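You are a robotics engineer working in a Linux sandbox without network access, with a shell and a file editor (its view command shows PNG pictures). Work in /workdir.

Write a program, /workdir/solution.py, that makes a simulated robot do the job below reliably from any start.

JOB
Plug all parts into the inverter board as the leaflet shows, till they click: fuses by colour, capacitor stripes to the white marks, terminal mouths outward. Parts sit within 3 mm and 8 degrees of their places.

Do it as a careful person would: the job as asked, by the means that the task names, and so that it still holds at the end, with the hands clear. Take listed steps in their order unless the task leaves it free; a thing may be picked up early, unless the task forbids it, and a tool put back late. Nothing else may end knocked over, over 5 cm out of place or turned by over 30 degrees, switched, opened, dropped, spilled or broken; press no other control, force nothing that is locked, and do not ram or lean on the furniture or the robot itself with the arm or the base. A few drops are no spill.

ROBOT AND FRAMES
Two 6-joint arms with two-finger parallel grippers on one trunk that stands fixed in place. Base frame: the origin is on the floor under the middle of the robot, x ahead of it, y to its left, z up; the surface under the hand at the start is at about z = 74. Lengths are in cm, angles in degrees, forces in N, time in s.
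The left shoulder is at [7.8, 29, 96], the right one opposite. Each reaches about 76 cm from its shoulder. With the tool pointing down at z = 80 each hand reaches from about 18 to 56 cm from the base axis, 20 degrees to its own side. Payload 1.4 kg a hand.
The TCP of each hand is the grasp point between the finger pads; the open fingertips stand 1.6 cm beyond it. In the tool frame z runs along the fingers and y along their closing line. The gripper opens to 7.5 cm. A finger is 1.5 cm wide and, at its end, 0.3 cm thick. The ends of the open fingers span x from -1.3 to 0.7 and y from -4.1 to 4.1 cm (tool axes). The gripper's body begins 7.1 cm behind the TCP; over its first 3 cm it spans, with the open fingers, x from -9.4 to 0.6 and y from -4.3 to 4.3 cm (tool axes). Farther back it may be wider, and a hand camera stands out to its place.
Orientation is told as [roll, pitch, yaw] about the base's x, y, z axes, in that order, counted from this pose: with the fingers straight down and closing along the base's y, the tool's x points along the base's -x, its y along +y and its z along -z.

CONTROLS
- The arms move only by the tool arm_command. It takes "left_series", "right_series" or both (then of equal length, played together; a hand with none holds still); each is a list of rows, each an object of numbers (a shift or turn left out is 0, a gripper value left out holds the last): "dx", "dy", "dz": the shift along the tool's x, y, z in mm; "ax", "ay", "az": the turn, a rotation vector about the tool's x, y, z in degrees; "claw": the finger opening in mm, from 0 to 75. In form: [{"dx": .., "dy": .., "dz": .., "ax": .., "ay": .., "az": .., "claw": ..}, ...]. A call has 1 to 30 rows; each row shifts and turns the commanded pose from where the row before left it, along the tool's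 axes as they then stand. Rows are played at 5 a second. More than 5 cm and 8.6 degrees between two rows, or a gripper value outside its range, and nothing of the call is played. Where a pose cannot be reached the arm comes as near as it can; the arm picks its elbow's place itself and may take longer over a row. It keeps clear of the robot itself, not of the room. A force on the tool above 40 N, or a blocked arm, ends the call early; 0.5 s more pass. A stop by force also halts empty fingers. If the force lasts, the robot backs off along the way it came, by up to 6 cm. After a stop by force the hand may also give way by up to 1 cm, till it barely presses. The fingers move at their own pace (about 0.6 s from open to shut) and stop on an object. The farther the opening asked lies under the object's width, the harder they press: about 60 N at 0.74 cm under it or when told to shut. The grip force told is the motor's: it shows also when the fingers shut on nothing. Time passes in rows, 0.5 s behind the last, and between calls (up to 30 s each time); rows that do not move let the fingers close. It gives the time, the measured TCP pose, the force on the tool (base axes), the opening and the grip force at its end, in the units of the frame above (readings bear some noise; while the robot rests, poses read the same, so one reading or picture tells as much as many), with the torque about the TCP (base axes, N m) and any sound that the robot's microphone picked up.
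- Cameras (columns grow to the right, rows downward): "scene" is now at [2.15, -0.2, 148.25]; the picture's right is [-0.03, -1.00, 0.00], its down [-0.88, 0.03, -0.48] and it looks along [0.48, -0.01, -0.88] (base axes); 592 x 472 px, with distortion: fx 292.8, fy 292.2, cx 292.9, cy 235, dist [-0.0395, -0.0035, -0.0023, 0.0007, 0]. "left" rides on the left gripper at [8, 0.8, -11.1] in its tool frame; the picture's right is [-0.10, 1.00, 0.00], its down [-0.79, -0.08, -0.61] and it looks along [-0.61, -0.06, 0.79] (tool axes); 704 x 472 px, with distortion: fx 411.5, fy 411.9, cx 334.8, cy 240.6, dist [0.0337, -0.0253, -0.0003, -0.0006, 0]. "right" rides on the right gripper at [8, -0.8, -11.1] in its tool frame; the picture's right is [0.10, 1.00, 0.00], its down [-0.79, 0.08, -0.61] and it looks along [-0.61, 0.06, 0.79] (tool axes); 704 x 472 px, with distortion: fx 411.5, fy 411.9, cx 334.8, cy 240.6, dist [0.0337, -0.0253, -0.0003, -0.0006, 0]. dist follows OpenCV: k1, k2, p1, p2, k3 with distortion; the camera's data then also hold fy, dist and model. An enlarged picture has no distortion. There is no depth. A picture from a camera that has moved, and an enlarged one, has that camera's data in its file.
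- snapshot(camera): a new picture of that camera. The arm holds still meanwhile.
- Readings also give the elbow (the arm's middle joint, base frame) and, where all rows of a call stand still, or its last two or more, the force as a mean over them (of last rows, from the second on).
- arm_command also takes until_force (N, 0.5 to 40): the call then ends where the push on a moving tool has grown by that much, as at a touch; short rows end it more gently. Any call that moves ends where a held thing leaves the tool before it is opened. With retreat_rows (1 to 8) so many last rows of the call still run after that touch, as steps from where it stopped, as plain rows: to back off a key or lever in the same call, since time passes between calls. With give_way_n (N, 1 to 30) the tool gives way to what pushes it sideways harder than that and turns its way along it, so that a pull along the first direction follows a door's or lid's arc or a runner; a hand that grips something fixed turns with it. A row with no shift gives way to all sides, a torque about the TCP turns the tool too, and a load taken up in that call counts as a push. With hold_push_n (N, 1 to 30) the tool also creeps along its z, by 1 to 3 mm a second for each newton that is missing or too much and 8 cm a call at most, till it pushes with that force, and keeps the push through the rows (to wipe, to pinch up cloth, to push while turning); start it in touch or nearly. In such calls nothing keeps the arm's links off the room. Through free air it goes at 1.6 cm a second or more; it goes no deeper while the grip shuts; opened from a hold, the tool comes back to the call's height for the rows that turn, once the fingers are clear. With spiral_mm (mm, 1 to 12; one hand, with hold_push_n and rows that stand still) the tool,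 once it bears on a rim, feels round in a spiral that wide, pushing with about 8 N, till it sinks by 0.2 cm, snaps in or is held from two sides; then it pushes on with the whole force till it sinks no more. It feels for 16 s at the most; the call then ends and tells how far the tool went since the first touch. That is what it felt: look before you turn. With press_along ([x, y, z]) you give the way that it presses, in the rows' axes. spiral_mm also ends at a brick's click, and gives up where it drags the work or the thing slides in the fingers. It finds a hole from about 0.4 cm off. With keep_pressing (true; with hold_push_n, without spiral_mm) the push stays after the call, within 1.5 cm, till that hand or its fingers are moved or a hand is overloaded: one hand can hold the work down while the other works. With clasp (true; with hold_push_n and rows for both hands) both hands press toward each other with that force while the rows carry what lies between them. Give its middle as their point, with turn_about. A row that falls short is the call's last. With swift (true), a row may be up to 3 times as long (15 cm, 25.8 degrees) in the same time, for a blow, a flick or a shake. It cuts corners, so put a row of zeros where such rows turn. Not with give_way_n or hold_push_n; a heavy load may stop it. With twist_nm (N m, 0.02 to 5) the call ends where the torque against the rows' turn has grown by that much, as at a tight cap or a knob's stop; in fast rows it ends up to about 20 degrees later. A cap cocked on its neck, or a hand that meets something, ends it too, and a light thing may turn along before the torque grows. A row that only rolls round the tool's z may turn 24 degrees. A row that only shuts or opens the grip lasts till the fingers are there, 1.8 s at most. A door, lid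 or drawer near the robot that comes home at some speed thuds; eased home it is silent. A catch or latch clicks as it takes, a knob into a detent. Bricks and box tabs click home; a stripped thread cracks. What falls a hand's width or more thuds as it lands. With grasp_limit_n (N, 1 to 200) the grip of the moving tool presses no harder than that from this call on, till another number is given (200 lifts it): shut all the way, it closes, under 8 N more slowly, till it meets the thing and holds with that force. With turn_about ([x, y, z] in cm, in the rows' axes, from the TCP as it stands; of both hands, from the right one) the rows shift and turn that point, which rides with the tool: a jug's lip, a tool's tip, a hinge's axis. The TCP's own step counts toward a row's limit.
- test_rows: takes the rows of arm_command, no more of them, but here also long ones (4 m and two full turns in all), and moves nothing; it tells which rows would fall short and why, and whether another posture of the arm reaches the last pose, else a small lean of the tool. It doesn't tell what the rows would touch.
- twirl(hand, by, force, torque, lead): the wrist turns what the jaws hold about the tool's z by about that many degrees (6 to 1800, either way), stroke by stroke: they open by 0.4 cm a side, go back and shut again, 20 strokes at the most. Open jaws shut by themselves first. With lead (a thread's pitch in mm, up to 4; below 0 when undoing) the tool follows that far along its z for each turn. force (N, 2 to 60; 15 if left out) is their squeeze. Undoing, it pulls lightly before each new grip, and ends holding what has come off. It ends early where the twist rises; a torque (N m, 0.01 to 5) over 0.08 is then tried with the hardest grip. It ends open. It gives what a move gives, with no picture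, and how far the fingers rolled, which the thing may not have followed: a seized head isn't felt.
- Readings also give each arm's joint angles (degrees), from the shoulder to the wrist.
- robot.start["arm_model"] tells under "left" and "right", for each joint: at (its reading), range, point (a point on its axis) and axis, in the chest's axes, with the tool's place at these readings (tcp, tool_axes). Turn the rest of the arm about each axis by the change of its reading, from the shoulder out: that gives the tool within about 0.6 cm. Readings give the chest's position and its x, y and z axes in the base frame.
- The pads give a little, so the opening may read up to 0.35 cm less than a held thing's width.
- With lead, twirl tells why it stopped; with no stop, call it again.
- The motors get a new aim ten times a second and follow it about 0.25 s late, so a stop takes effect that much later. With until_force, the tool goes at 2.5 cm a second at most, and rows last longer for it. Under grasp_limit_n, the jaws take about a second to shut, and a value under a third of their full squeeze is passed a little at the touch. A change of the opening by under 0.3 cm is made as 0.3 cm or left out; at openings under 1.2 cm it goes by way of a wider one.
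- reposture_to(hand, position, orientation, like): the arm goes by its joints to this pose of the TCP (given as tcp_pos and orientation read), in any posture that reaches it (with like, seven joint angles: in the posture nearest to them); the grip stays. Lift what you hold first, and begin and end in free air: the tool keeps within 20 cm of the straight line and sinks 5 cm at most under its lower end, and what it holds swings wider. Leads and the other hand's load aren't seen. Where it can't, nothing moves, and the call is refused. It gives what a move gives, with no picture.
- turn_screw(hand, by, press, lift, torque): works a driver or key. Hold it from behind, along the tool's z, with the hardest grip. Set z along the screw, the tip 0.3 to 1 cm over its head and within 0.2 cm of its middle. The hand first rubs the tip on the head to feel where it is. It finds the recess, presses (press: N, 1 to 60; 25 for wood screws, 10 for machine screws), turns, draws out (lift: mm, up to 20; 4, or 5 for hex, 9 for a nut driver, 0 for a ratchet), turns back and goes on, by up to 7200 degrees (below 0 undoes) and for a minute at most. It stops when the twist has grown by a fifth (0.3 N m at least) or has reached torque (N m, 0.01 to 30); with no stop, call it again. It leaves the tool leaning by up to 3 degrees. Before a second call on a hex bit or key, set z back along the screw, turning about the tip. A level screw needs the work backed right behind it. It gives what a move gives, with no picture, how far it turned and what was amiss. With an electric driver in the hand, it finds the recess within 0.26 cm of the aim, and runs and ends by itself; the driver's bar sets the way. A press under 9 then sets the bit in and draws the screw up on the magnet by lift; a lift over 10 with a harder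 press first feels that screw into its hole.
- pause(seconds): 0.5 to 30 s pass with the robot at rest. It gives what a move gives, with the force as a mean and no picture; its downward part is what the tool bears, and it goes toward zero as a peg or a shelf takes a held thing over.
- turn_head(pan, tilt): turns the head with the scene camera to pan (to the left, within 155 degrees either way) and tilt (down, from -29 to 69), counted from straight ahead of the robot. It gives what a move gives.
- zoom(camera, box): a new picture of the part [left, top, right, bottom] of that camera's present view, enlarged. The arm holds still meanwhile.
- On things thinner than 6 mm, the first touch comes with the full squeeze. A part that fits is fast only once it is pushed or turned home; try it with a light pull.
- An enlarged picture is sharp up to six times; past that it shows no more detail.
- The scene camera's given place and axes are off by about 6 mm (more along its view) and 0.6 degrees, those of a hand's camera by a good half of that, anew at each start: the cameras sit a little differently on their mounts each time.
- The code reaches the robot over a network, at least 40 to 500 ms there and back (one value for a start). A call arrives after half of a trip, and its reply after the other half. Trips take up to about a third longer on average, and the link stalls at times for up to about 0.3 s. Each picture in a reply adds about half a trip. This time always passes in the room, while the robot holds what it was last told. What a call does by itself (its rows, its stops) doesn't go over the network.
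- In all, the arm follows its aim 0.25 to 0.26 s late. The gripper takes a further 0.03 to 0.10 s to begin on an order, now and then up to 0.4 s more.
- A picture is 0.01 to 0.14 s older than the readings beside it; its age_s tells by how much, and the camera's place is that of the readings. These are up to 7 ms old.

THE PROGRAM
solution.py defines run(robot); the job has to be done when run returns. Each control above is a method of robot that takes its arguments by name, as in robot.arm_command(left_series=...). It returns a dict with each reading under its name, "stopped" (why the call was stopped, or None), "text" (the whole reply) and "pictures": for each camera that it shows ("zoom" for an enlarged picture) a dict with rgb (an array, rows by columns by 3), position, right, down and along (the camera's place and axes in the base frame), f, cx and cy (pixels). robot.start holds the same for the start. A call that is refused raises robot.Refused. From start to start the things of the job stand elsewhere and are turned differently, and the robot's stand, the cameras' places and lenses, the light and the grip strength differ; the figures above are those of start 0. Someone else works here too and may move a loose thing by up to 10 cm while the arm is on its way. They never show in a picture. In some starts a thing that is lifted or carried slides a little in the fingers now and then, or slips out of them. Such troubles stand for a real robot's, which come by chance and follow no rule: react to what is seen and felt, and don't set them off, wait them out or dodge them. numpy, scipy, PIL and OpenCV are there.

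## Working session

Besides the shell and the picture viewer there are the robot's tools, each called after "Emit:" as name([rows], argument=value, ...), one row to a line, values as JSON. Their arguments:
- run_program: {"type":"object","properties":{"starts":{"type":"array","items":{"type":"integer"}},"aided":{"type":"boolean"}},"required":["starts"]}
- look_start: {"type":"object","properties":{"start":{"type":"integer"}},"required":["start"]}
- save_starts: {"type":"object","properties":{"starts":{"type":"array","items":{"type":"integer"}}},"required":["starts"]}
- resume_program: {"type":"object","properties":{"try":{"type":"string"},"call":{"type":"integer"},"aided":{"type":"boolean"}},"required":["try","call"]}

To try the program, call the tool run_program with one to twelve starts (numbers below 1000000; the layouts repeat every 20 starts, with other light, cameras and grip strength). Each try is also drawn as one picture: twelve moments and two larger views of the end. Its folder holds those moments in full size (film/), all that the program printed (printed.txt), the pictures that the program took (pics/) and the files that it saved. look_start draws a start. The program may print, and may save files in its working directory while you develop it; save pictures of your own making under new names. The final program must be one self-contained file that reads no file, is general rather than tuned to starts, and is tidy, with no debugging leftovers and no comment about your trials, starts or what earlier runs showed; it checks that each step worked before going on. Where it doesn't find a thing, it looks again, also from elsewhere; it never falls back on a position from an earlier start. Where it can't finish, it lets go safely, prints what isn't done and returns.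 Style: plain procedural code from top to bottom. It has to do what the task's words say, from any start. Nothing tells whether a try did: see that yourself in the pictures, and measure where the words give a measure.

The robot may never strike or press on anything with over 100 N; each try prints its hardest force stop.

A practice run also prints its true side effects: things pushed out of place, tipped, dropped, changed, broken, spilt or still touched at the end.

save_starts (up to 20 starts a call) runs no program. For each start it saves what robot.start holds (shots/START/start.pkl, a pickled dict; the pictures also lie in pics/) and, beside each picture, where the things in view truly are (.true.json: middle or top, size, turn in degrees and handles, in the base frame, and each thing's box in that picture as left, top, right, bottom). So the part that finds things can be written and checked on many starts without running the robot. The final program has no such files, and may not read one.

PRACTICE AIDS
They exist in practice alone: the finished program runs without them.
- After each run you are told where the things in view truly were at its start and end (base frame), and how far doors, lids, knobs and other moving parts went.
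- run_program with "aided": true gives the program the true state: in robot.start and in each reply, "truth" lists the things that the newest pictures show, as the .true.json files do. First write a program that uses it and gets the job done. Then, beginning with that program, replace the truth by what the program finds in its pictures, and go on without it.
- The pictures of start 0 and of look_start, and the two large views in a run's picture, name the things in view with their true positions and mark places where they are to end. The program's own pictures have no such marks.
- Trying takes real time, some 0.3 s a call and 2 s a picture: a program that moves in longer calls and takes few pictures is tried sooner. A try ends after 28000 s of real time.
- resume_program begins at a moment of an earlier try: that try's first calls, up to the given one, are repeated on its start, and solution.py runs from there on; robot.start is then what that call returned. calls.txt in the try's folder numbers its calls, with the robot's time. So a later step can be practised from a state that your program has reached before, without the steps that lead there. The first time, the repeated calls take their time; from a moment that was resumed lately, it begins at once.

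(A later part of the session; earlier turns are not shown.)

```bash
cd /workdir; cat runs/010_start0/out.txt
```

```text
[2 4s]   text: left joints allow a turn about the tool's z of: [120.0, -120.0]
[4 9s]   text: right joints allow a turn about the tool's z of: [120.0, -120.0]
[10 20s]   text: left joints allow a turn about the tool's z of: [130.0, -110.0]
[12 27s]   text: left joints allow a turn about the tool's z of: [0.0, -230.0]
[14 30s]   text: left joints allow a turn about the tool's z of: [20.0, -50.0]
[16 35s]   text: left joints allow a turn about the tool's z of: [80.0, -150.0]
[18 41s]   text: left joints allow a turn about the tool's z of: [220.0, -20.0]
[20 45s]   text: left joints allow a turn about the tool's z of: [10.0, -10.0]
[22 48s]   text: left joints allow a turn about the tool's z of: [230.0, -10.0]
[24 55s]   text: left joints allow a turn about the tool's z of: [120.0, -120.0]
[24 55s] left 7 3 [-0.06 -0.11  0.11  2.23  0.86 -0.17  0.    0.03  0.02  0.32  0.16 -0.    1.07  0.17 -0.68  0.06 -0.42  0.01 -0.    0.13 -0.17  0.1  -0.07  0.08]
[25 62s]   text: right joints allow a turn about the tool's z of: [140.0, -100.0]
[27 68s]   text: right joints allow a turn about the tool's z of: [230.0, -10.0]
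[29 71s]   text: right joints allow a turn about the tool's z of: [70.0, -40.0]
[31 79s]   text: right joints allow a turn about the tool's z of: [10.0, -230.0]
[33 83s]   text: right joints allow a turn about the tool's z of: [10.0, -230.0]
[35 86s]   text: right joints allow a turn about the tool's z of: [10.0, -230.0]
[37 90s]   text: right joints allow a turn about the tool's z of: [0.0, -70.0]
[39 96s]   text: right joints allow a turn about the tool's z of: [120.0, -120.0]
[39 96s] right 7 3 [-0.05 -0.05  0.13 -1.48 -1.59  1.55  0.    0.04  0.04  0.37  0.22 -0.    0.06 -0.2  -0.35 -0.26 -0.76 -0.04 -0.06 -0.14 -0.2   0.07 -0.07  0.07]
[40 102s]   text: left joints allow a turn about the tool's z of: [60.0, -180.0]
[41 102s] capacitor seen 0.62 [-0.21  0.26 -0.34  0.14  0.37 -0.35]
[42 104s]   text: left joints allow a turn about the tool's z of: [60.0, -180.0]
[42 104s] pre [-0.07 -0.2  -2.55  0.35 -0.07  0.02]
[43 106s]   text: left joints allow a turn about the tool's z of: [60.0, -180.0]
[43 106s] at [ 0.13 -0.03  0.04  0.2  -0.11  0.2 ] F [-0.7 -1.8  1.6] gap 3.89 gf 0.10
[44 108s]   text: left joints allow a turn about the tool's z of: [60.0, -180.0]
[44 108s] grip [ 0.15 -0.04  0.06  0.17  0.02  0.26] F [-1.2 -1.2  4.8] gap 2.38 gf 59.60
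[45 110s]   text: left joints allow a turn about the tool's z of: [60.0, -180.0]
[45 110s] lift 0.60 [-0.02  0.   -0.62  0.32  0.11  0.05] F [ 0.7  1.9 -3.1] gap 2.38 gf 59.80
[46 111s]   text: left joints allow a turn about the tool's z of: [60.0, -180.0]
[46 111s] lift 1.20 [ 0.02 -0.02 -1.18  0.15  0.    0.03] F [ 2.8 -0.7 -2.4] gap 2.38 gf 59.60
[47 113s]   text: left joints allow a turn about the tool's z of: [60.0, -180.0]
[47 113s] lift 3 [-0.    0.1  -3.05  0.04 -0.08  0.03] F [ 0.1 -0.7 -3.5] gap 2.38 gf 60.80
[48 117s]   text: left joints allow a turn about the tool's z of: [60.0, 0.0]
[50 117s] look q 0.64 dhold [-0.01 -0.05 -0.04  0.    0.15  0.08] board [-0.01  0.37  0.22  0.16 -0.25  0.17]
[51 120s]   text: left joints allow a turn about the tool's z of: [60.0, 0.0]
[52 122s]   text: left joints allow a turn about the tool's z of: [60.0, 0.0]
[53 124s]   text: left joints allow a turn about the tool's z of: [60.0, 0.0]
[53 124s] off (0, 0) above [-0.14 -0.04  0.78 -0.19  0.22  0.17] down [-0.15 -0.04  0.74 -0.13  0.13  0.18] F [ 0.4 -1.1  0.1] gap 2.38 gf 60.10
[55 124s] look q 0.63 dhold [-0.   -0.02 -0.   -0.03 -0.03 -0.14] board [ 0.25  0.32 -0.02  0.03  0.02  0.03]
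[56 127s]   text: left joints allow a turn about the tool's z of: [60.0, 0.0]
[57 129s]   text: left joints allow a turn about the tool's z of: [60.0, 0.0]
[58 131s]   text: left joints allow a turn about the tool's z of: [60.0, 0.0]
[58 131s] off (0, 0) above [-0.32 -0.43  0.72 -0.83  0.62 -0.15] down [-0.18 -0.02  0.76  0.02  0.07  0.18] F [ 3.6 -3.2  3.6] gap 2.38 gf 60.00
[60 131s] look q 0.64 dhold [ 0.   -0.02 -0.01 -0.01 -0.03 -0.01] board [ 0.22  0.34  0.    0.13 -0.06  0.09]
[61 134s]   text: left joints allow a turn about the tool's z of: [60.0, 0.0]
[62 136s]   text: left joints allow a turn about the tool's z of: [0.0, 0.0]
[63 138s]   text: left joints allow a turn about the tool's z of: [60.0, 0.0]
[63 138s] off (0.1, 0) above [ 0.26  0.47  2.32  1.51 -1.18  0.07] down [-0.03 -0.1   0.74  0.15  0.09 -0.02] F [ 4.8 -3.8  4. ] gap 2.38 gf 59.90
[64 140s]   text: left joints allow a turn about the tool's z of: [0.0, 0.0]
[65 141s]   text: left joints allow a turn about the tool's z of: [60.0, 0.0]
[66 144s]   text: left joints allow a turn about the tool's z of: [60.0, 0.0]
[66 144s] off (0, 0.1) above [ 0.27  0.26  2.15  1.08 -1.18  0.14] down [ 0.05  0.06  0.78  0.27 -0.28  0.03] F [-3.7  2.5 -0.8] gap 2.38 gf 60.00
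[67 146s]   text: left joints allow a turn about the tool's z of: [0.0, 0.0]
[68 148s]   text: left joints allow a turn about the tool's z of: [60.0, 0.0]
[69 150s]   text: left joints allow a turn about the tool's z of: [60.0, 0.0]
[69 150s] off (-0.2, 0) above [ 0.07  0.21  1.52  0.76 -0.68  0.12] down [-0.06  0.11  0.65  0.27 -0.27  0.04] F [-1.5 -0.1  4.8] gap 2.38 gf 59.80
[70 152s]   text: left joints allow a turn about the tool's z of: [60.0, 0.0]
[71 154s]   text: left joints allow a turn about the tool's z of: [60.0, 0.0]
[72 155s]   text: left joints allow a turn about the tool's z of: [60.0, 0.0]
[72 155s] off (0, -0.2) above [-0.14 -0.15  1.    0.01  0.04  0.11] down [-0.26 -0.33  0.67 -0.33  0.31  0.1 ] F [ 5.1 -3.1  2.2] gap 2.38 gf 60.10
[73 157s]   text: left joints allow a turn about the tool's z of: [60.0, 0.0]
[74 159s]   text: left joints allow a turn about the tool's z of: [60.0, 0.0]
[75 161s]   text: left joints allow a turn about the tool's z of: [60.0, 0.0]
[75 161s] off (0.3, 0) above [ 0.48  0.35  2.18  1.54 -1.2   0.  ] down [ 0.13  0.04  0.94  0.38 -0.37  0.12] F [-5.   3.5  0.7] gap 2.38 gf 60.00
[76 163s]   text: left joints allow a turn about the tool's z of: [60.0, 0.0]
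[77 165s]   text: left joints allow a turn about the tool's z of: [60.0, 0.0]
[78 167s]   text: left joints allow a turn about the tool's z of: [60.0, 0.0]
[78 167s] off (0, 0.3) above [-0.2   0.04  1.82  0.28 -0.17  0.08] down [ 0.02  0.35  1.08  0.73 -0.53  0.09] F [-3.6  2.2  1.1] gap 2.38 gf 59.90
[79 169s]   text: left joints allow a turn about the tool's z of: [0.0, 0.0]
[80 172s]   text: left joints allow a turn about the tool's z of: [60.0, 0.0]
[81 174s]   text: left joints allow a turn about the tool's z of: [60.0, 0.0]
[81 174s] off (0, 0) above [ 0.08  0.19  2.14  0.96 -0.72 -0.08] down [ 0.19  0.49  0.65  1.17 -0.88  0.25] F [-5.5  4.5  2.1] gap 2.38 gf 60.20
[83 174s] look q 0.64 dhold [ 0.   -0.01  0.01 -0.02 -0.13 -0.06] board [ 0.23  0.22 -0.09 -0.07 -0.12  0.09]
[84 176s]   text: left joints allow a turn about the tool's z of: [60.0, 0.0]
[84 176s] push 0.50 [ 0.21  0.31  0.68  0.98 -0.87 -0.03] F [-3.9  3.1  3.3] gap 2.38 gf 59.90
[85 177s]   text: left joints allow a turn about the tool's z of: [60.0, 0.0]
[85 177s] push 1 [ 0.2   0.51  0.6   1.41 -0.72 -0.05] F [ 3.5 -2.6  9.9] gap 2.38 gf 59.70
[86 179s]   text: left joints allow a turn about the tool's z of: [60.0, 0.0]
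[86 179s] push 1.50 [ 0.11  0.47  0.54  1.25 -0.72  0.05] F [-3.2  2.2  8.7] gap 2.38 gf 59.60
[87 180s]   text: left joints allow a turn about the tool's z of: [60.0, 0.0]
[87 180s] push 2 [ 0.19  0.28  0.48  1.16 -0.62 -0.18] F [-6.   4.7  8.5] gap 2.38 gf 60.10
[88 181s]   text: left joints allow a turn about the tool's z of: [60.0, -10.0]
[88 181s] push 3 [ 0.2   0.09  0.43  1.18 -0.63 -0.31] F [-3.3  2.  13.8] gap 2.38 gf 59.80
[89 183s]   text: left joints allow a turn about the tool's z of: [60.0, -10.0]
[89 183s] push 4 [ 0.11  0.18  0.35  1.23 -0.58 -0.19] F [ 1.5 -3.1 17.2] gap 2.38 gf 59.40
[90 184s]   text: left joints allow a turn about the tool's z of: [60.0, -10.0]
[90 184s] push 5 [ 0.11  0.16  0.31  1.25 -0.56 -0.12] F [-4.   2.  17.8] gap 2.38 gf 59.90
[91 185s]   text: left joints allow a turn about the tool's z of: [60.0, -10.0]
[91 185s] push 6 [ 0.09  0.19  0.21  1.39 -0.55 -0.12] F [-1.4 -2.3 22.7] gap 2.38 gf 60.00
[93 185s] look q 0.65 dhold [-0.01  0.    0.01  0.01  0.06  0.01] board [ 0.12 -0.08 -0.55 -0.17 -0.04 -0.14]
[94 188s]   text: left joints allow a turn about the tool's z of: [60.0, -10.0]
[95 190s]   text: left joints allow a turn about the tool's z of: [60.0, -10.0]
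[96 193s]   text: left joints allow a turn about the tool's z of: [60.0, 0.0]
[97 193s] seat 0.07 [ 0.01  0.05  0.02  0.15 -0.01 -0.1 ]
[98 195s]   text: left joints allow a turn about the tool's z of: [60.0, 0.0]
[99 201s]   text: left joints allow a turn about the tool's z of: [120.0, -120.0]
[100 206s]   text: left joints allow a turn about the tool's z of: [30.0, -180.0]
[101 206s] yellow fuse seen 0.52 [-0.11  0.16 -0.23  0.54  1.13 -0.03]
[102 208s]   text: left joints allow a turn about the tool's z of: [30.0, -170.0]
[102 208s] pre [ 0.17 -0.06 -1.7   0.84  0.61 -0.13]
[103 210s]   text: left joints allow a turn about the tool's z of: [40.0, -170.0]
[103 210s] at [-0.02  0.1  -0.02  0.36  0.15 -0.15] F [0.4 0.5 2. ] gap 2.27 gf 0.00
[104 212s]   text: left joints allow a turn about the tool's z of: [40.0, -170.0]
[104 212s] grip [-0.03  0.11 -0.02  0.35  0.13 -0.15] F [0.5 0.3 4.9] gap 0.79 gf 60.50
[105 214s]   text: left joints allow a turn about the tool's z of: [30.0, -170.0]
[105 214s] lift 0.60 [ 0.27 -0.14 -0.62  0.71  0.73  0.02] F [ 3.7 -2.6 -2.9] gap 0.79 gf 60.20
[106 216s]   text: left joints allow a turn about the tool's z of: [40.0, -170.0]
[106 216s] lift 1.20 [ 0.44 -0.33 -1.12  1.03  0.92 -0.09] F [ 2.1 -0.4 -2.1] gap 0.79 gf 59.70
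[107 218s]   text: left joints allow a turn about the tool's z of: [70.0, -170.0]
[107 218s] lift 3 [-0.08  0.36 -3.37  0.38  0.47 -0.07] F [ 0.6  1.  -3.1] gap 0.79 gf 60.20
[108 221s]   text: left joints allow a turn about the tool's z of: [80.0, -160.0]
[110 221s] look q 0.51 dhold [ 0.07  0.03 -0.14 -0.32 -0.35 -0.36] board [ 0.03 -0.26 -0.    0.01 -0.13 -0.01]
[111 224s]   text: left joints allow a turn about the tool's z of: [80.0, -160.0]
[112 226s]   text: left joints allow a turn about the tool's z of: [80.0, -160.0]
[113 227s]   text: left joints allow a turn about the tool's z of: [80.0, -160.0]
[113 227s] off (0, 0) above [-0.04  0.26  1.56  0.01 -0.24  0.02] down [ 0.    0.31  1.05  0.65  0.11 -0.07] F [ 4.2 -5.3  6.6] gap 0.79 gf 60.10
[115 227s] look q 0.53 dhold [ 0.03  0.   -0.07 -0.15  0.02  0.25] board [ 0.1  -0.16 -0.05  0.05 -0.18 -0.07]
[116 230s]   text: left joints allow a turn about the tool's z of: [80.0, -160.0]
[117 233s]   text: left joints allow a turn about the tool's z of: [80.0, -160.0]
[118 234s]   text: left joints allow a turn about the tool's z of: [80.0, -160.0]
[118 234s] off (0, 0) above [-0.13 -0.04  1.01 -0.33  0.5   0.13] down [-0.21  0.07  0.98 -0.35  0.36  0.34] F [ 4.3 -5.3  0.8] gap 0.79 gf 59.60
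[120 234s] look q 0.52 dhold [-0.06  0.01  0.    0.23  0.18 -0.05] board [-0.03 -0.03 -0.01  0.03 -0.13  0.15]
[121 237s]   text: left joints allow a turn about the tool's z of: [80.0, -160.0]
[122 240s]   text: left joints allow a turn about the tool's z of: [80.0, -160.0]
[123 241s]   text: left joints allow a turn about the tool's z of: [80.0, -160.0]
[123 241s] off (0.1, 0) above [ 0.14  0.14  1.51  0.31 -0.28  0.07] down [-0.02  0.14  0.95  0.33 -0.16  0.15] F [ 1.5 -1.   5. ] gap 0.79 gf 59.90
[124 243s]   text: left joints allow a turn about the tool's z of: [70.0, -160.0]
[125 246s]   text: left joints allow a turn about the tool's z of: [80.0, -160.0]
[126 247s]   text: left joints allow a turn about the tool's z of: [70.0, -160.0]
[126 247s] off (0, 0.1) above [ 0.21  0.18  1.64  0.21 -0.3   0.11] down [ 0.1  -0.13  0.82 -0.2  -0.26 -0.2 ] F [ 1.9 -2.9  3.9] gap 0.79 gf 59.70
[127 249s]   text: left joints allow a turn about the tool's z of: [80.0, -160.0]
[128 252s]   text: left joints allow a turn about the tool's z of: [80.0, -160.0]
[129 253s]   text: left joints allow a turn about the tool's z of: [80.0, -160.0]
[129 253s] off (-0.2, 0) above [-0.13  0.02  1.55 -0.05 -0.17  0.07] down [-0.3   0.11  0.96 -0.08 -0.13  0.3 ] F [ 0.8 -2.2  5.3] gap 0.79 gf 59.80
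[130 255s]   text: left joints allow a turn about the tool's z of: [80.0, -160.0]
[131 258s]   text: left joints allow a turn about the tool's z of: [80.0, -160.0]
[132 259s]   text: left joints allow a turn about the tool's z of: [80.0, -160.0]
[132 259s] off (0, -0.2) above [-0.16 -0.06  1.51  0.16 -0.26  0.06] down [-0.17 -0.09  0.96  0.14 -0.2   0.13] F [ 1.6 -0.8  6. ] gap 0.79 gf 59.80
[133 261s]   text: left joints allow a turn about the tool's z of: [80.0, -160.0]
[134 264s]   text: left joints allow a turn about the tool's z of: [80.0, -160.0]
[135 265s]   text: left joints allow a turn about the tool's z of: [80.0, -160.0]
[135 265s] off (0.3, 0) above [ 0.23  0.2   1.39  0.3  -0.28 -0.05] down [ 0.17  0.15  0.97  0.25 -0.17  0.04] F [ 3.4 -3.   6.6] gap 0.79 gf 60.10
[136 267s]   text: left joints allow a turn about the tool's z of: [70.0, -160.0]
[137 270s]   text: left joints allow a turn about the tool's z of: [80.0, -160.0]
[138 272s]   text: left joints allow a turn about the tool's z of: [80.0, -160.0]
[138 272s] off (0, 0.3) above [-0.11  0.4   1.51  0.14 -0.08  0.12] down [-0.22  0.31  0.94  0.05  0.17  0.08] F [ 1.2 -1.   5.9] gap 0.79 gf 60.00
[139 274s]   text: left joints allow a turn about the tool's z of: [80.0, -160.0]
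[140 276s]   text: left joints allow a turn about the tool's z of: [80.0, -160.0]
[141 278s]   text: left joints allow a turn about the tool's z of: [80.0, -160.0]
[141 278s] off (0, 0) above [-0.16  0.19  1.43 -0.04 -0.01  0.19] down [-0.15  0.17  0.93 -0.01 -0.06  0.16] F [ 2.6 -3.1  6.3] gap 0.79 gf 60.40
[143 278s] look q 0.55 dhold [-0.01 -0.    0.02 -0.01  0.1  -0.09] board [ 0.1  -0.13 -0.07  0.05 -0.1  -0.03]
[144 280s]   text: left joints allow a turn about the tool's z of: [80.0, -160.0]
[144 280s] push 0.50 [-0.16  0.18  0.92  0.08  0.11  0.01] F [ 2.3 -3.   6.7] gap 0.79 gf 60.10
[145 282s]   text: left joints allow a turn about the tool's z of: [80.0, -160.0]
[145 282s] push 1 [-0.15  0.15  0.9   0.3   0.29 -0.04] F [ 3.7 -4.9 10.8] gap 0.79 gf 60.20
[146 283s]   text: left joints allow a turn about the tool's z of: [80.0, -160.0]
[146 283s] push 1.50 [-0.22  0.21  0.84  0.23  0.23  0.1 ] F [ 2.3 -1.8 11.6] gap 0.79 gf 60.80
[147 284s]   text: left joints allow a turn about the tool's z of: [80.0, -160.0]
[147 284s] push 2 [-0.13  0.14  0.84  0.28  0.21 -0.04] F [ 3.4 -2.6 13.5] gap 0.79 gf 59.90
[148 286s]   text: left joints allow a turn about the tool's z of: [80.0, -160.0]
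[148 286s] push 3 [-0.13  0.13  0.75  0.5   0.21 -0.12] F [ 3.  -3.  16.9] gap 0.79 gf 60.20
[149 287s]   text: left joints allow a turn about the tool's z of: [80.0, -160.0]
[149 287s] push 4 [-0.26  0.26  0.69  0.74  0.26  0.02] F [ 1.1 -3.2 19.6] gap 0.79 gf 60.00
< truncated lines 166-171 >
... turn about the tool's z of: [80.0, -160.0]
[155 294s]   text: left joints allow a turn about the tool's z of: [80.0, -160.0]
[156 297s]   text: left joints allow a turn about the tool's z of: [80.0, -160.0]
[157 297s] seat 0.13 [ 0.    0.02 -0.04  0.06 -0.07  0.06]
[158 299s]   text: left joints allow a turn about the tool's z of: [80.0, -160.0]
[159 305s]   text: left joints allow a turn about the tool's z of: [120.0, -120.0]
[160 311s]   text: right joints allow a turn about the tool's z of: [210.0, -30.0]
[161 311s] relay seen 0.52 [-0.1   0.65  0.23  0.92  1.11  0.64]
[162 313s]   text: right joints allow a turn about the tool's z of: [220.0, -30.0]
[162 313s] pre [-0.05  0.03 -2.28 -0.4   0.12  0.19]
[163 315s]   text: right joints allow a turn about the tool's z of: [220.0, -30.0]
[163 315s] at [-0.01 -0.08 -0.   -0.16 -0.05  0.05] F [1.3 0.9 2. ] gap 3.49 gf 0.00
[164 317s]   text: right joints allow a turn about the tool's z of: [220.0, -30.0]
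[164 317s] grip [ 0.   -0.09  0.02 -0.06 -0.05  0.06] F [0.7 0.7 4. ] gap 2.02 gf 60.10
[165 318s]   text: right joints allow a turn about the tool's z of: [210.0, -30.0]
[165 318s] lift 0.60 [-0.02  0.08 -0.64 -0.09  0.05 -0.05] F [ 1.9  0.  -2.8] gap 2.02 gf 59.30
[166 320s]   text: right joints allow a turn about the tool's z of: [210.0, -30.0]
[166 320s] lift 1.20 [-0.03 -0.13 -1.37  0.28  0.04 -0.01] F [ 0.5 -0.2 -2.1] gap 2.02 gf 60.10
[167 322s]   text: right joints allow a turn about the tool's z of: [210.0, -30.0]
[167 322s] lift 3 [-0.07 -0.15 -3.09  0.13  0.    0.02] F [ 0.   0.5 -4. ] gap 2.02 gf 60.20
[168 325s]   text: right joints allow a turn about the tool's z of: [180.0, -60.0]
[170 325s] look q 0.55 dhold [ 0.04  0.06 -0.03 -0.34 -1.79  0.06] board [ 0.06  0.04  0.02 -0.01 -0.27 -0.04]
[171 328s]   text: right joints allow a turn about the tool's z of: [180.0, -60.0]
[172 330s]   text: right joints allow a turn about the tool's z of: [180.0, -60.0]
[173 332s]   text: right joints allow a turn about the tool's z of: [180.0, -60.0]
[173 332s] off (0, 0) above [ 0.02  0.08  1.39  0.29  0.22 -0.1 ] down [ 0.13  0.06  1.17  0.24  0.2  -0.19] F [0.  0.1 5.6] gap 2.02 gf 59.60
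[175 332s] look q 0.51 dhold [ 0.07  0.01  0.12 -0.25  0.15 -0.05] board [-0.01  0.05 -0.01  0.04 -0.06 -0.02]
[176 335s]   text: right joints allow a turn about the tool's z of: [180.0, -60.0]
[177 337s]   text: right joints allow a turn about the tool's z of: [180.0, -60.0]
[178 339s]   text: right joints allow a turn about the tool's z of: [180.0, -60.0]
[178 339s] off (0, 0) above [-0.04  0.17  1.42  0.33  0.13  0.08] down [ 0.04  0.25  1.38  0.54  0.16 -0.13] F [3.7 3.8 9.7] gap 2.02 gf 60.10
[180 339s] look q 0.51 dhold [-0.    0.    0.    0.04  0.03 -0.01] board [ 0.04  0.05 -0.02  0.04 -0.   -0.19]
[181 342s]   text: right joints allow a turn about the tool's z of: [180.0, -60.0]
[182 344s]   text: right joints allow a turn about the tool's z of: [180.0, -60.0]
[183 346s]   text: right joints allow a turn about the tool's z of: [180.0, -60.0]
[183 346s] off (0.1, 0) above [ 0.11  0.18  1.41  0.25  0.08 -0.1 ] down [0.01 0.11 1.39 0.43 0.05 0.11] F [ 3.6  2.9 10.2] gap 2.02 gf 59.60
[184 348s]   text: right joints allow a turn about the tool's z of: [180.0, -60.0]
[185 350s]   text: right joints allow a turn about the tool's z of: [180.0, -60.0]
[186 352s]   text: right joints allow a turn about the tool's z of: [180.0, -60.0]
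[186 352s] off (0, 0.1) above [ 0.1   0.12  1.39  0.22 -0.07  0.01] down [0.05 0.06 1.35 0.14 0.01 0.05] F [ 2.6  2.1 10.1] gap 2.02 gf 60.30
[187 354s]   text: right joints allow a turn about the tool's z of: [180.0, -60.0]
[188 357s]   text: right joints allow a turn about the tool's z of: [180.0, -60.0]
[189 358s]   text: right joints allow a turn about the tool's z of: [180.0, -60.0]
[189 358s] off (-0.2, 0) above [-0.04  0.04  1.38  0.29 -0.04  0.13] down [-0.04  0.04  1.33  0.23  0.06  0.08] F [ 1.2  1.3 10.4] gap 2.02 gf 60.10
[190 361s]   text: right joints allow a turn about the tool's z of: [180.0, -60.0]
[191 363s]   text: right joints allow a turn about the tool's z of: [180.0, -60.0]
[192 365s]   text: right joints allow a turn about the tool's z of: [180.0, -60.0]
[192 365s] off (0, -0.2) above [-0.02 -0.19  1.37 -0.06  0.08  0.15] down [ 0.05 -0.18  1.33  0.02 -0.1   0.04] F [ 1.5  1.8 11.2] gap 2.02 gf 60.00
[193 367s]   text: right joints allow a turn about the tool's z of: [180.0, -60.0]
[194 369s]   text: right joints allow a turn about the tool's z of: [180.0, -60.0]
[195 371s]   text: right joints allow a turn about the tool's z of: [180.0, -60.0]
[195 371s] off (0.3, 0) above [ 0.35  0.17  1.37  0.06 -0.12  0.3 ] down [0.34 0.16 1.33 0.18 0.13 0.17] F [ 4.1  2.8 11.8] gap 2.02 gf 59.70
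[196 373s]   text: right joints allow a turn about the tool's z of: [180.0, -60.0]
[197 376s]   text: right joints allow a turn about the tool's z of: [180.0, -60.0]
[198 377s]   text: right joints allow a turn about the tool's z of: [180.0, -60.0]
[198 377s] off (0, 0.3) above [ 0.1   0.36  1.37  0.14 -0.11  0.02] down [ 0.15  0.39  1.32  0.16 -0.03  0.03] F [ 2.2  1.9 12.3] gap 2.02 gf 60.30
[199 379s]   text: right joints allow a turn about the tool's z of: [180.0, -60.0]
[200 382s]   text: right joints allow a turn about the tool's z of: [180.0, -60.0]
[201 384s]   text: right joints allow a turn about the tool's z of: [180.0, -60.0]
[201 384s] off (0, 0) above [ 0.12 -0.06  1.25  0.08  0.05  0.04] down [ 0.24  0.01  1.18  0.17 -0.12 -0.17] F [-3.1 -2.1  9.5] gap 2.02 gf 60.10
[203 384s] look q 0.53 dhold [ 0.    0.01  0.01  0.23  0.02 -0.02] board [-0.01  0.   -0.05 -0.06 -0.03 -0.04]
[204 386s]   text: right joints allow a turn about the tool's z of: [180.0, -60.0]
[204 386s] push 0.50 [ 0.11 -0.04  1.13  0.42 -0.04  0.  ] F [ 0.6 -0.1 12. ] gap 2.02 gf 60.10
[205 387s]   text: right joints allow a turn about the tool's z of: [180.0, -60.0]
[205 387s] push 1 [ 0.02 -0.13  1.    0.48 -0.03  0.18] F [-1.  -0.8 12.4] gap 2.02 gf 59.80
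[206 388s]   text: right joints allow a turn about the tool's z of: [180.0, -60.0]
[206 388s] push 1.50 [ 0.13 -0.05  0.92  0.48 -0.02  0.01] F [-0.7  1.  15.1] gap 2.02 gf 59.90
[207 390s]   text: right joints allow a turn about the tool's z of: [180.0, -60.0]
[207 390s] push 2 [ 0.11 -0.06  0.88  0.51 -0.02 -0.06] F [-3.2 -0.8 15.6] gap 2.02 gf 60.10
[208 391s]   text: right joints allow a turn about the tool's z of: [180.0, -60.0] | heard: snap
[208 391s] push 3 [ 0.1  -0.09  0.45  0.47 -0.04 -0.03] F [-1.6 -0.8 18.1] gap 2.02 gf 59.90
[209 392s]   text: right joints allow a turn about the tool's z of: [180.0, -60.0]
[209 392s] push 4 [ 0.09 -0.1   0.4   0.44 -0.06 -0.01] F [-2.5 -1.  23.9] gap 2.02 gf 59.80
[210 394s]   text: right joints allow a turn about the tool's z of: [180.0, -60.0]
[210 394s] push 5 [ 0.1  -0.08  0.36  0.51 -0.12  0.  ] F [-3.9 -2.5 26.7] gap 2.02 gf 60.50
[211 395s]   text: right joints allow a turn about the tool's z of: [180.0, -60.0]
[211 395s] push 6 [ 0.17 -0.2   0.05  0.16 -0.38  0.02] F [-6.3 -3.3 29.5] gap 2.02 gf 59.50
[213 395s] look q 0.47 dhold [ 0.03  0.   -0.04  0.04 -0.74  0.05] board [-0.12 -0.23 -0.55 -0.53 -0.22  0.22]
[214 398s]   text: right joints allow a turn about the tool's z of: [180.0, -60.0]
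[215 400s]   text: right joints allow a turn about the tool's z of: [180.0, -60.0]
[216 403s]   text: right joints allow a turn about the tool's z of: [180.0, -60.0]
[217 403s] seat 0.47 [-0.05 -0.04 -0.02  0.21  1.04  0.03]
[218 405s]   text: right joints allow a turn about the tool's z of: [180.0, -60.0]
[219 410s]   text: right joints allow a turn about the tool's z of: [120.0, -120.0]
[220 415s]   text: right joints allow a turn about the tool's z of: [210.0, -30.0]
[221 415s] terminal seen 0.54 [-0.27  0.51 -0.22  0.66 -0.4   0.39]
[222 417s]   text: right joints allow a turn about the tool's z of: [210.0, -30.0]
[222 417s] pre [ 0.06 -0.1  -0.95 -0.32  0.07  0.11]
[223 419s]   text: right joints allow a turn about the tool's z of: [210.0, -30.0]
[223 419s] at [ 0.14  0.2   0.46 -0.45 -0.01  0.23] F [1.5 0.  2.9] gap 3.82 gf 0.10
[224 421s]   text: right joints allow a turn about the tool's z of: [210.0, -30.0]
[224 421s] grip [ 0.16  0.09  0.45 -0.18  0.06  0.14] F [0.2 0.5 3.6] gap 2.30 gf 59.80
[225 422s]   text: right joints allow a turn about the tool's z of: [210.0, -30.0]
[225 422s] lift 0.60 [ 0.03 -0.46 -0.97  0.78 -0.04  0.03] F [ 1.2 -0.4 -3.1] gap 2.30 gf 59.50
[226 424s]   text: right joints allow a turn about the tool's z of: [210.0, -30.0]
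[226 424s] lift 1.20 [ 0.16  0.08 -1.14  0.01  0.12  0.19] F [ 4.7  0.1 -1.6] gap 2.30 gf 59.90
[227 426s]   text: right joints allow a turn about the tool's z of: [210.0, -30.0]
[227 426s] lift 3 [ 0.02 -0.26 -3.22  0.18  0.1   0.01] F [-1.2 -0.2 -2.7] gap 2.30 gf 59.90
[228 429s]   text: right joints allow a turn about the tool's z of: [190.0, -50.0]
[230 429s] look q 0.41 dhold [ 0.11  0.03 -0.07  0.   -2.45 -0.35] board [ 0.01 -0.03  0.04  0.02 -0.1  -0.03]
[231 432s]   text: right joints allow a turn about the tool's z of: [190.0, -50.0]
[232 434s]   text: right joints allow a turn about the tool's z of: [190.0, -50.0]
[233 436s]   text: right joints allow a turn about the tool's z of: [190.0, -50.0]
[233 436s] off (0, 0) above [-0.    0.09  1.17  0.35  0.23 -0.03] down [ 0.02  0.04  0.74  0.31  0.17 -0.02] F [-1.2  1.3  5.4] gap 2.30 gf 59.80
[235 436s] look q 0.42 dhold [-0.11 -0.02 -0.06  0.12  1.61  0.09] board [-0.09 -0.09 -0.01  0.01 -0.13  0.05]
[236 438s]   text: right joints allow a turn about the tool's z of: [190.0, -50.0]
[237 441s]   text: right joints allow a turn about the tool's z of: [190.0, -50.0]
[238 443s]   text: right joints allow a turn about the tool's z of: [190.0, -50.0]
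[238 443s] off (0, 0) above [ 0.17  0.07  1.23  0.22  0.05 -0.1 ] down [-0.07  0.08  0.69  0.5   0.28  0.06] F [-1.  -1.6  4. ] gap 2.30 gf 60.00
[240 443s] look q 0.42 dhold [-0.    0.   -0.01  0.23 -0.02 -0.15] board [-0.04 -0.02  0.01  0.01 -0.11  0.03]
[241 446s]   text: right joints allow a turn about the tool's z of: [190.0, -50.0]
[242 448s]   text: right joints allow a turn about the tool's z of: [190.0, -50.0]
[243 450s]   text: right joints allow a turn about the tool's z of: [190.0, -50.0]
[243 450s] off (0.1, 0) above [0.02 0.12 1.06 0.32 0.07 0.16] down [-0.06  0.12  0.69  0.14  0.3   0.13] F [0.  0.6 3.8] gap 2.30 gf 59.90
[244 452s]   text: right joints allow a turn about the tool's z of: [190.0, -50.0]
[245 454s]   text: right joints allow a turn about the tool's z of: [190.0, -50.0]
[246 456s]   text: right joints allow a turn about the tool's z of: [190.0, -50.0]
[246 456s] off (0, 0.1) above [-0.01  0.11  1.09 -0.06  0.1   0.12] down [-0.08  0.11  0.73 -0.06  0.31  0.12] F [-1.3  1.1  3.9] gap 2.30 gf 60.10
[247 458s]   text: right joints allow a turn about the tool's z of: [190.0, -50.0]
[248 460s]   text: right joints allow a turn about the tool's z of: [190.0, -50.0]
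[249 462s]   text: right joints allow a turn about the tool's z of: [190.0, -50.0]
[249 462s] off (-0.2, 0) above [-0.01  0.01  1.12 -0.24 -0.31  0.2 ] down [-0.11  0.09  0.7  -0.02 -0.09  0.05] F [-1.3 -1.2  5.6] gap 2.30 gf 60.50
[250 464s]   text: right joints allow a turn about the tool's z of: [190.0, -50.0]
[251 466s]   text: right joints allow a turn about the tool's z of: [190.0, -50.0]
[252 468s]   text: right joints allow a turn about the tool's z of: [190.0, -50.0]
[252 468s] off (0, -0.2) above [ 0.02 -0.19  1.11  0.14 -0.01  0.05] down [-0.07 -0.18  0.76  0.23 -0.11  0.32] F [-2.4 -0.4  6.2] gap 2.30 gf 59.60
[253 470s]   text: right joints allow a turn about the tool's z of: [190.0, -50.0]
[254 472s]   text: right joints allow a turn about the tool's z of: [190.0, -50.0]
[255 474s]   text: right joints allow a turn about the tool's z of: [190.0, -50.0]
[255 474s] off (0.3, 0) above [ 0.3   0.12  1.18 -0.08 -0.    0.05] down [ 0.28  0.08  0.76  0.06  0.14 -0.02] F [0.9 2.1 6.3] gap 2.30 gf 60.10
[256 476s]   text: right joints allow a turn about the tool's z of: [190.0, -50.0]
[257 478s]   text: right joints allow a turn about the tool's z of: [190.0, -50.0]
[258 480s]   text: right joints allow a turn about the tool's z of: [190.0, -50.0]
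[258 480s] off (0, 0.3) above [ 0.13  0.28  1.13 -0.    0.1   0.04] down [0.07 0.32 0.77 0.09 0.08 0.13] F [ 0.2 -0.8  6. ] gap 2.30 gf 59.30
[259 482s]   text: right joints allow a turn about the tool's z of: [190.0, -50.0]
[260 484s]   text: right joints allow a turn about the tool's z of: [190.0, -50.0]
[261 486s]   text: right joints allow a turn about the tool's z of: [190.0, -50.0]
[261 486s] off (0, 0) above [0.04 0.06 1.11 0.02 0.04 0.15] down [ 0.05  0.14  0.73  0.32  0.39 -0.01] F [-0.8 -0.6  4.1] gap 2.30 gf 60.60
[263 486s] look q 0.43 dhold [-0.    0.    0.    0.07  0.05 -0.09] board [ 0.07  0.02  0.02  0.01 -0.11 -0.06]
[264 488s]   text: right joints allow a turn about the tool's z of: [190.0, -50.0]
[264 488s] push 0.50 [-0.05  0.13  0.61  0.43  0.34  0.09] F [-0.8 -0.5  7. ] gap 2.30 gf 59.50
[265 489s]   text: right joints allow a turn about the tool's z of: [190.0, -50.0]
[265 489s] push 1 [ 0.    0.14  0.56  0.43  0.35 -0.2 ] F [-1.9 -0.2  9.3] gap 2.30 gf 59.80
[266 491s]   text: right joints allow a turn about the tool's z of: [190.0, -50.0]
[266 491s] push 1.50 [-0.09  0.09  0.51  0.49  0.08  0.07] F [-0.3 -0.1 10.8] gap 2.30 gf 59.90
[267 492s]   text: right joints allow a turn about the tool's z of: [190.0, -50.0]
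[267 492s] push 2 [-0.22  0.06  0.35  0.44  0.13  0.24] F [-2.  -0.5 13.6] gap 2.30 gf 59.50
[268 494s]   text: right joints allow a turn about the tool's z of: [190.0, -50.0] | heard: snap
[268 494s] push 3 [-0.13  0.1  -0.14  0.36 -0.02  0.15] F [-1.4  0.3 16.5] gap 2.30 gf 59.80
[269 495s]   text: right joints allow a turn about the tool's z of: [190.0, -50.0]
[269 495s] push 4 [-0.16  0.08 -0.19  0.36  0.01 -0.02] F [-5.4 -0.2 22.4] gap 2.30 gf 59.40
[270 496s]   text: right joints allow a turn about the tool's z of: [190.0, -50.0]
[270 496s] push 5 [-0.16  0.07 -0.22  0.5  -0.38  0.06] F [-4.7  1.2 26.8] gap 2.30 gf 60.40
[271 498s]   text: right joints allow a turn about the tool's z of: [190.0, -50.0]
[271 498s] push 6 [-0.11 -0.   -0.53  0.19 -0.72  0.14] F [-7.1 -0.6 30.6] gap 2.30 gf 59.60
[273 498s] look q 0.43 dhold [ 0.    0.    0.    0.14  0.03 -0.09] board [-0.08 -0.13 -0.49 -0.46 -0.09  0.22]
[274 500s]   text: right joints allow a turn about the tool's z of: [190.0, -50.0]
[275 502s]   text: right joints allow a turn about the tool's z of: [190.0, -50.0]
[276 505s]   text: right joints allow a turn about the tool's z of: [190.0, -50.0]
[277 505s] seat 0.46 [-0.01 -0.05  0.11 -0.77  1.04  0.62]
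[278 507s]   text: right joints allow a turn about the tool's z of: [190.0, -50.0]
[279 512s]   text: right joints allow a turn about the tool's z of: [120.0, -120.0]
```

```bash
cd /workdir && ls && wc -l src/* dev/* && cat src/s1_geometry.py src/s2_models.py
```

```text
build.py
dev
mont.py
pics
runs
shots
solution.py
src
start0
tmp
    149 src/s1_geometry.py
    199 src/s2_models.py
    197 src/s3_vision.py
    232 src/s4_arms.py
    164 src/s5_room.py
     89 src/s6_setup.py
      0 dev/__pycache__
     23 dev/ba.py
     34 dev/boardm.py
     17 dev/data.py
     53 dev/e1.py
     45 dev/kin.py
     63 dev/mot.py
     38 dev/partm.py
     14 dev/plot.py
     31 dev/tail.py
    150 dev/vis.py
   1498 totalwc: dev/__pycache__: Is a directory
```

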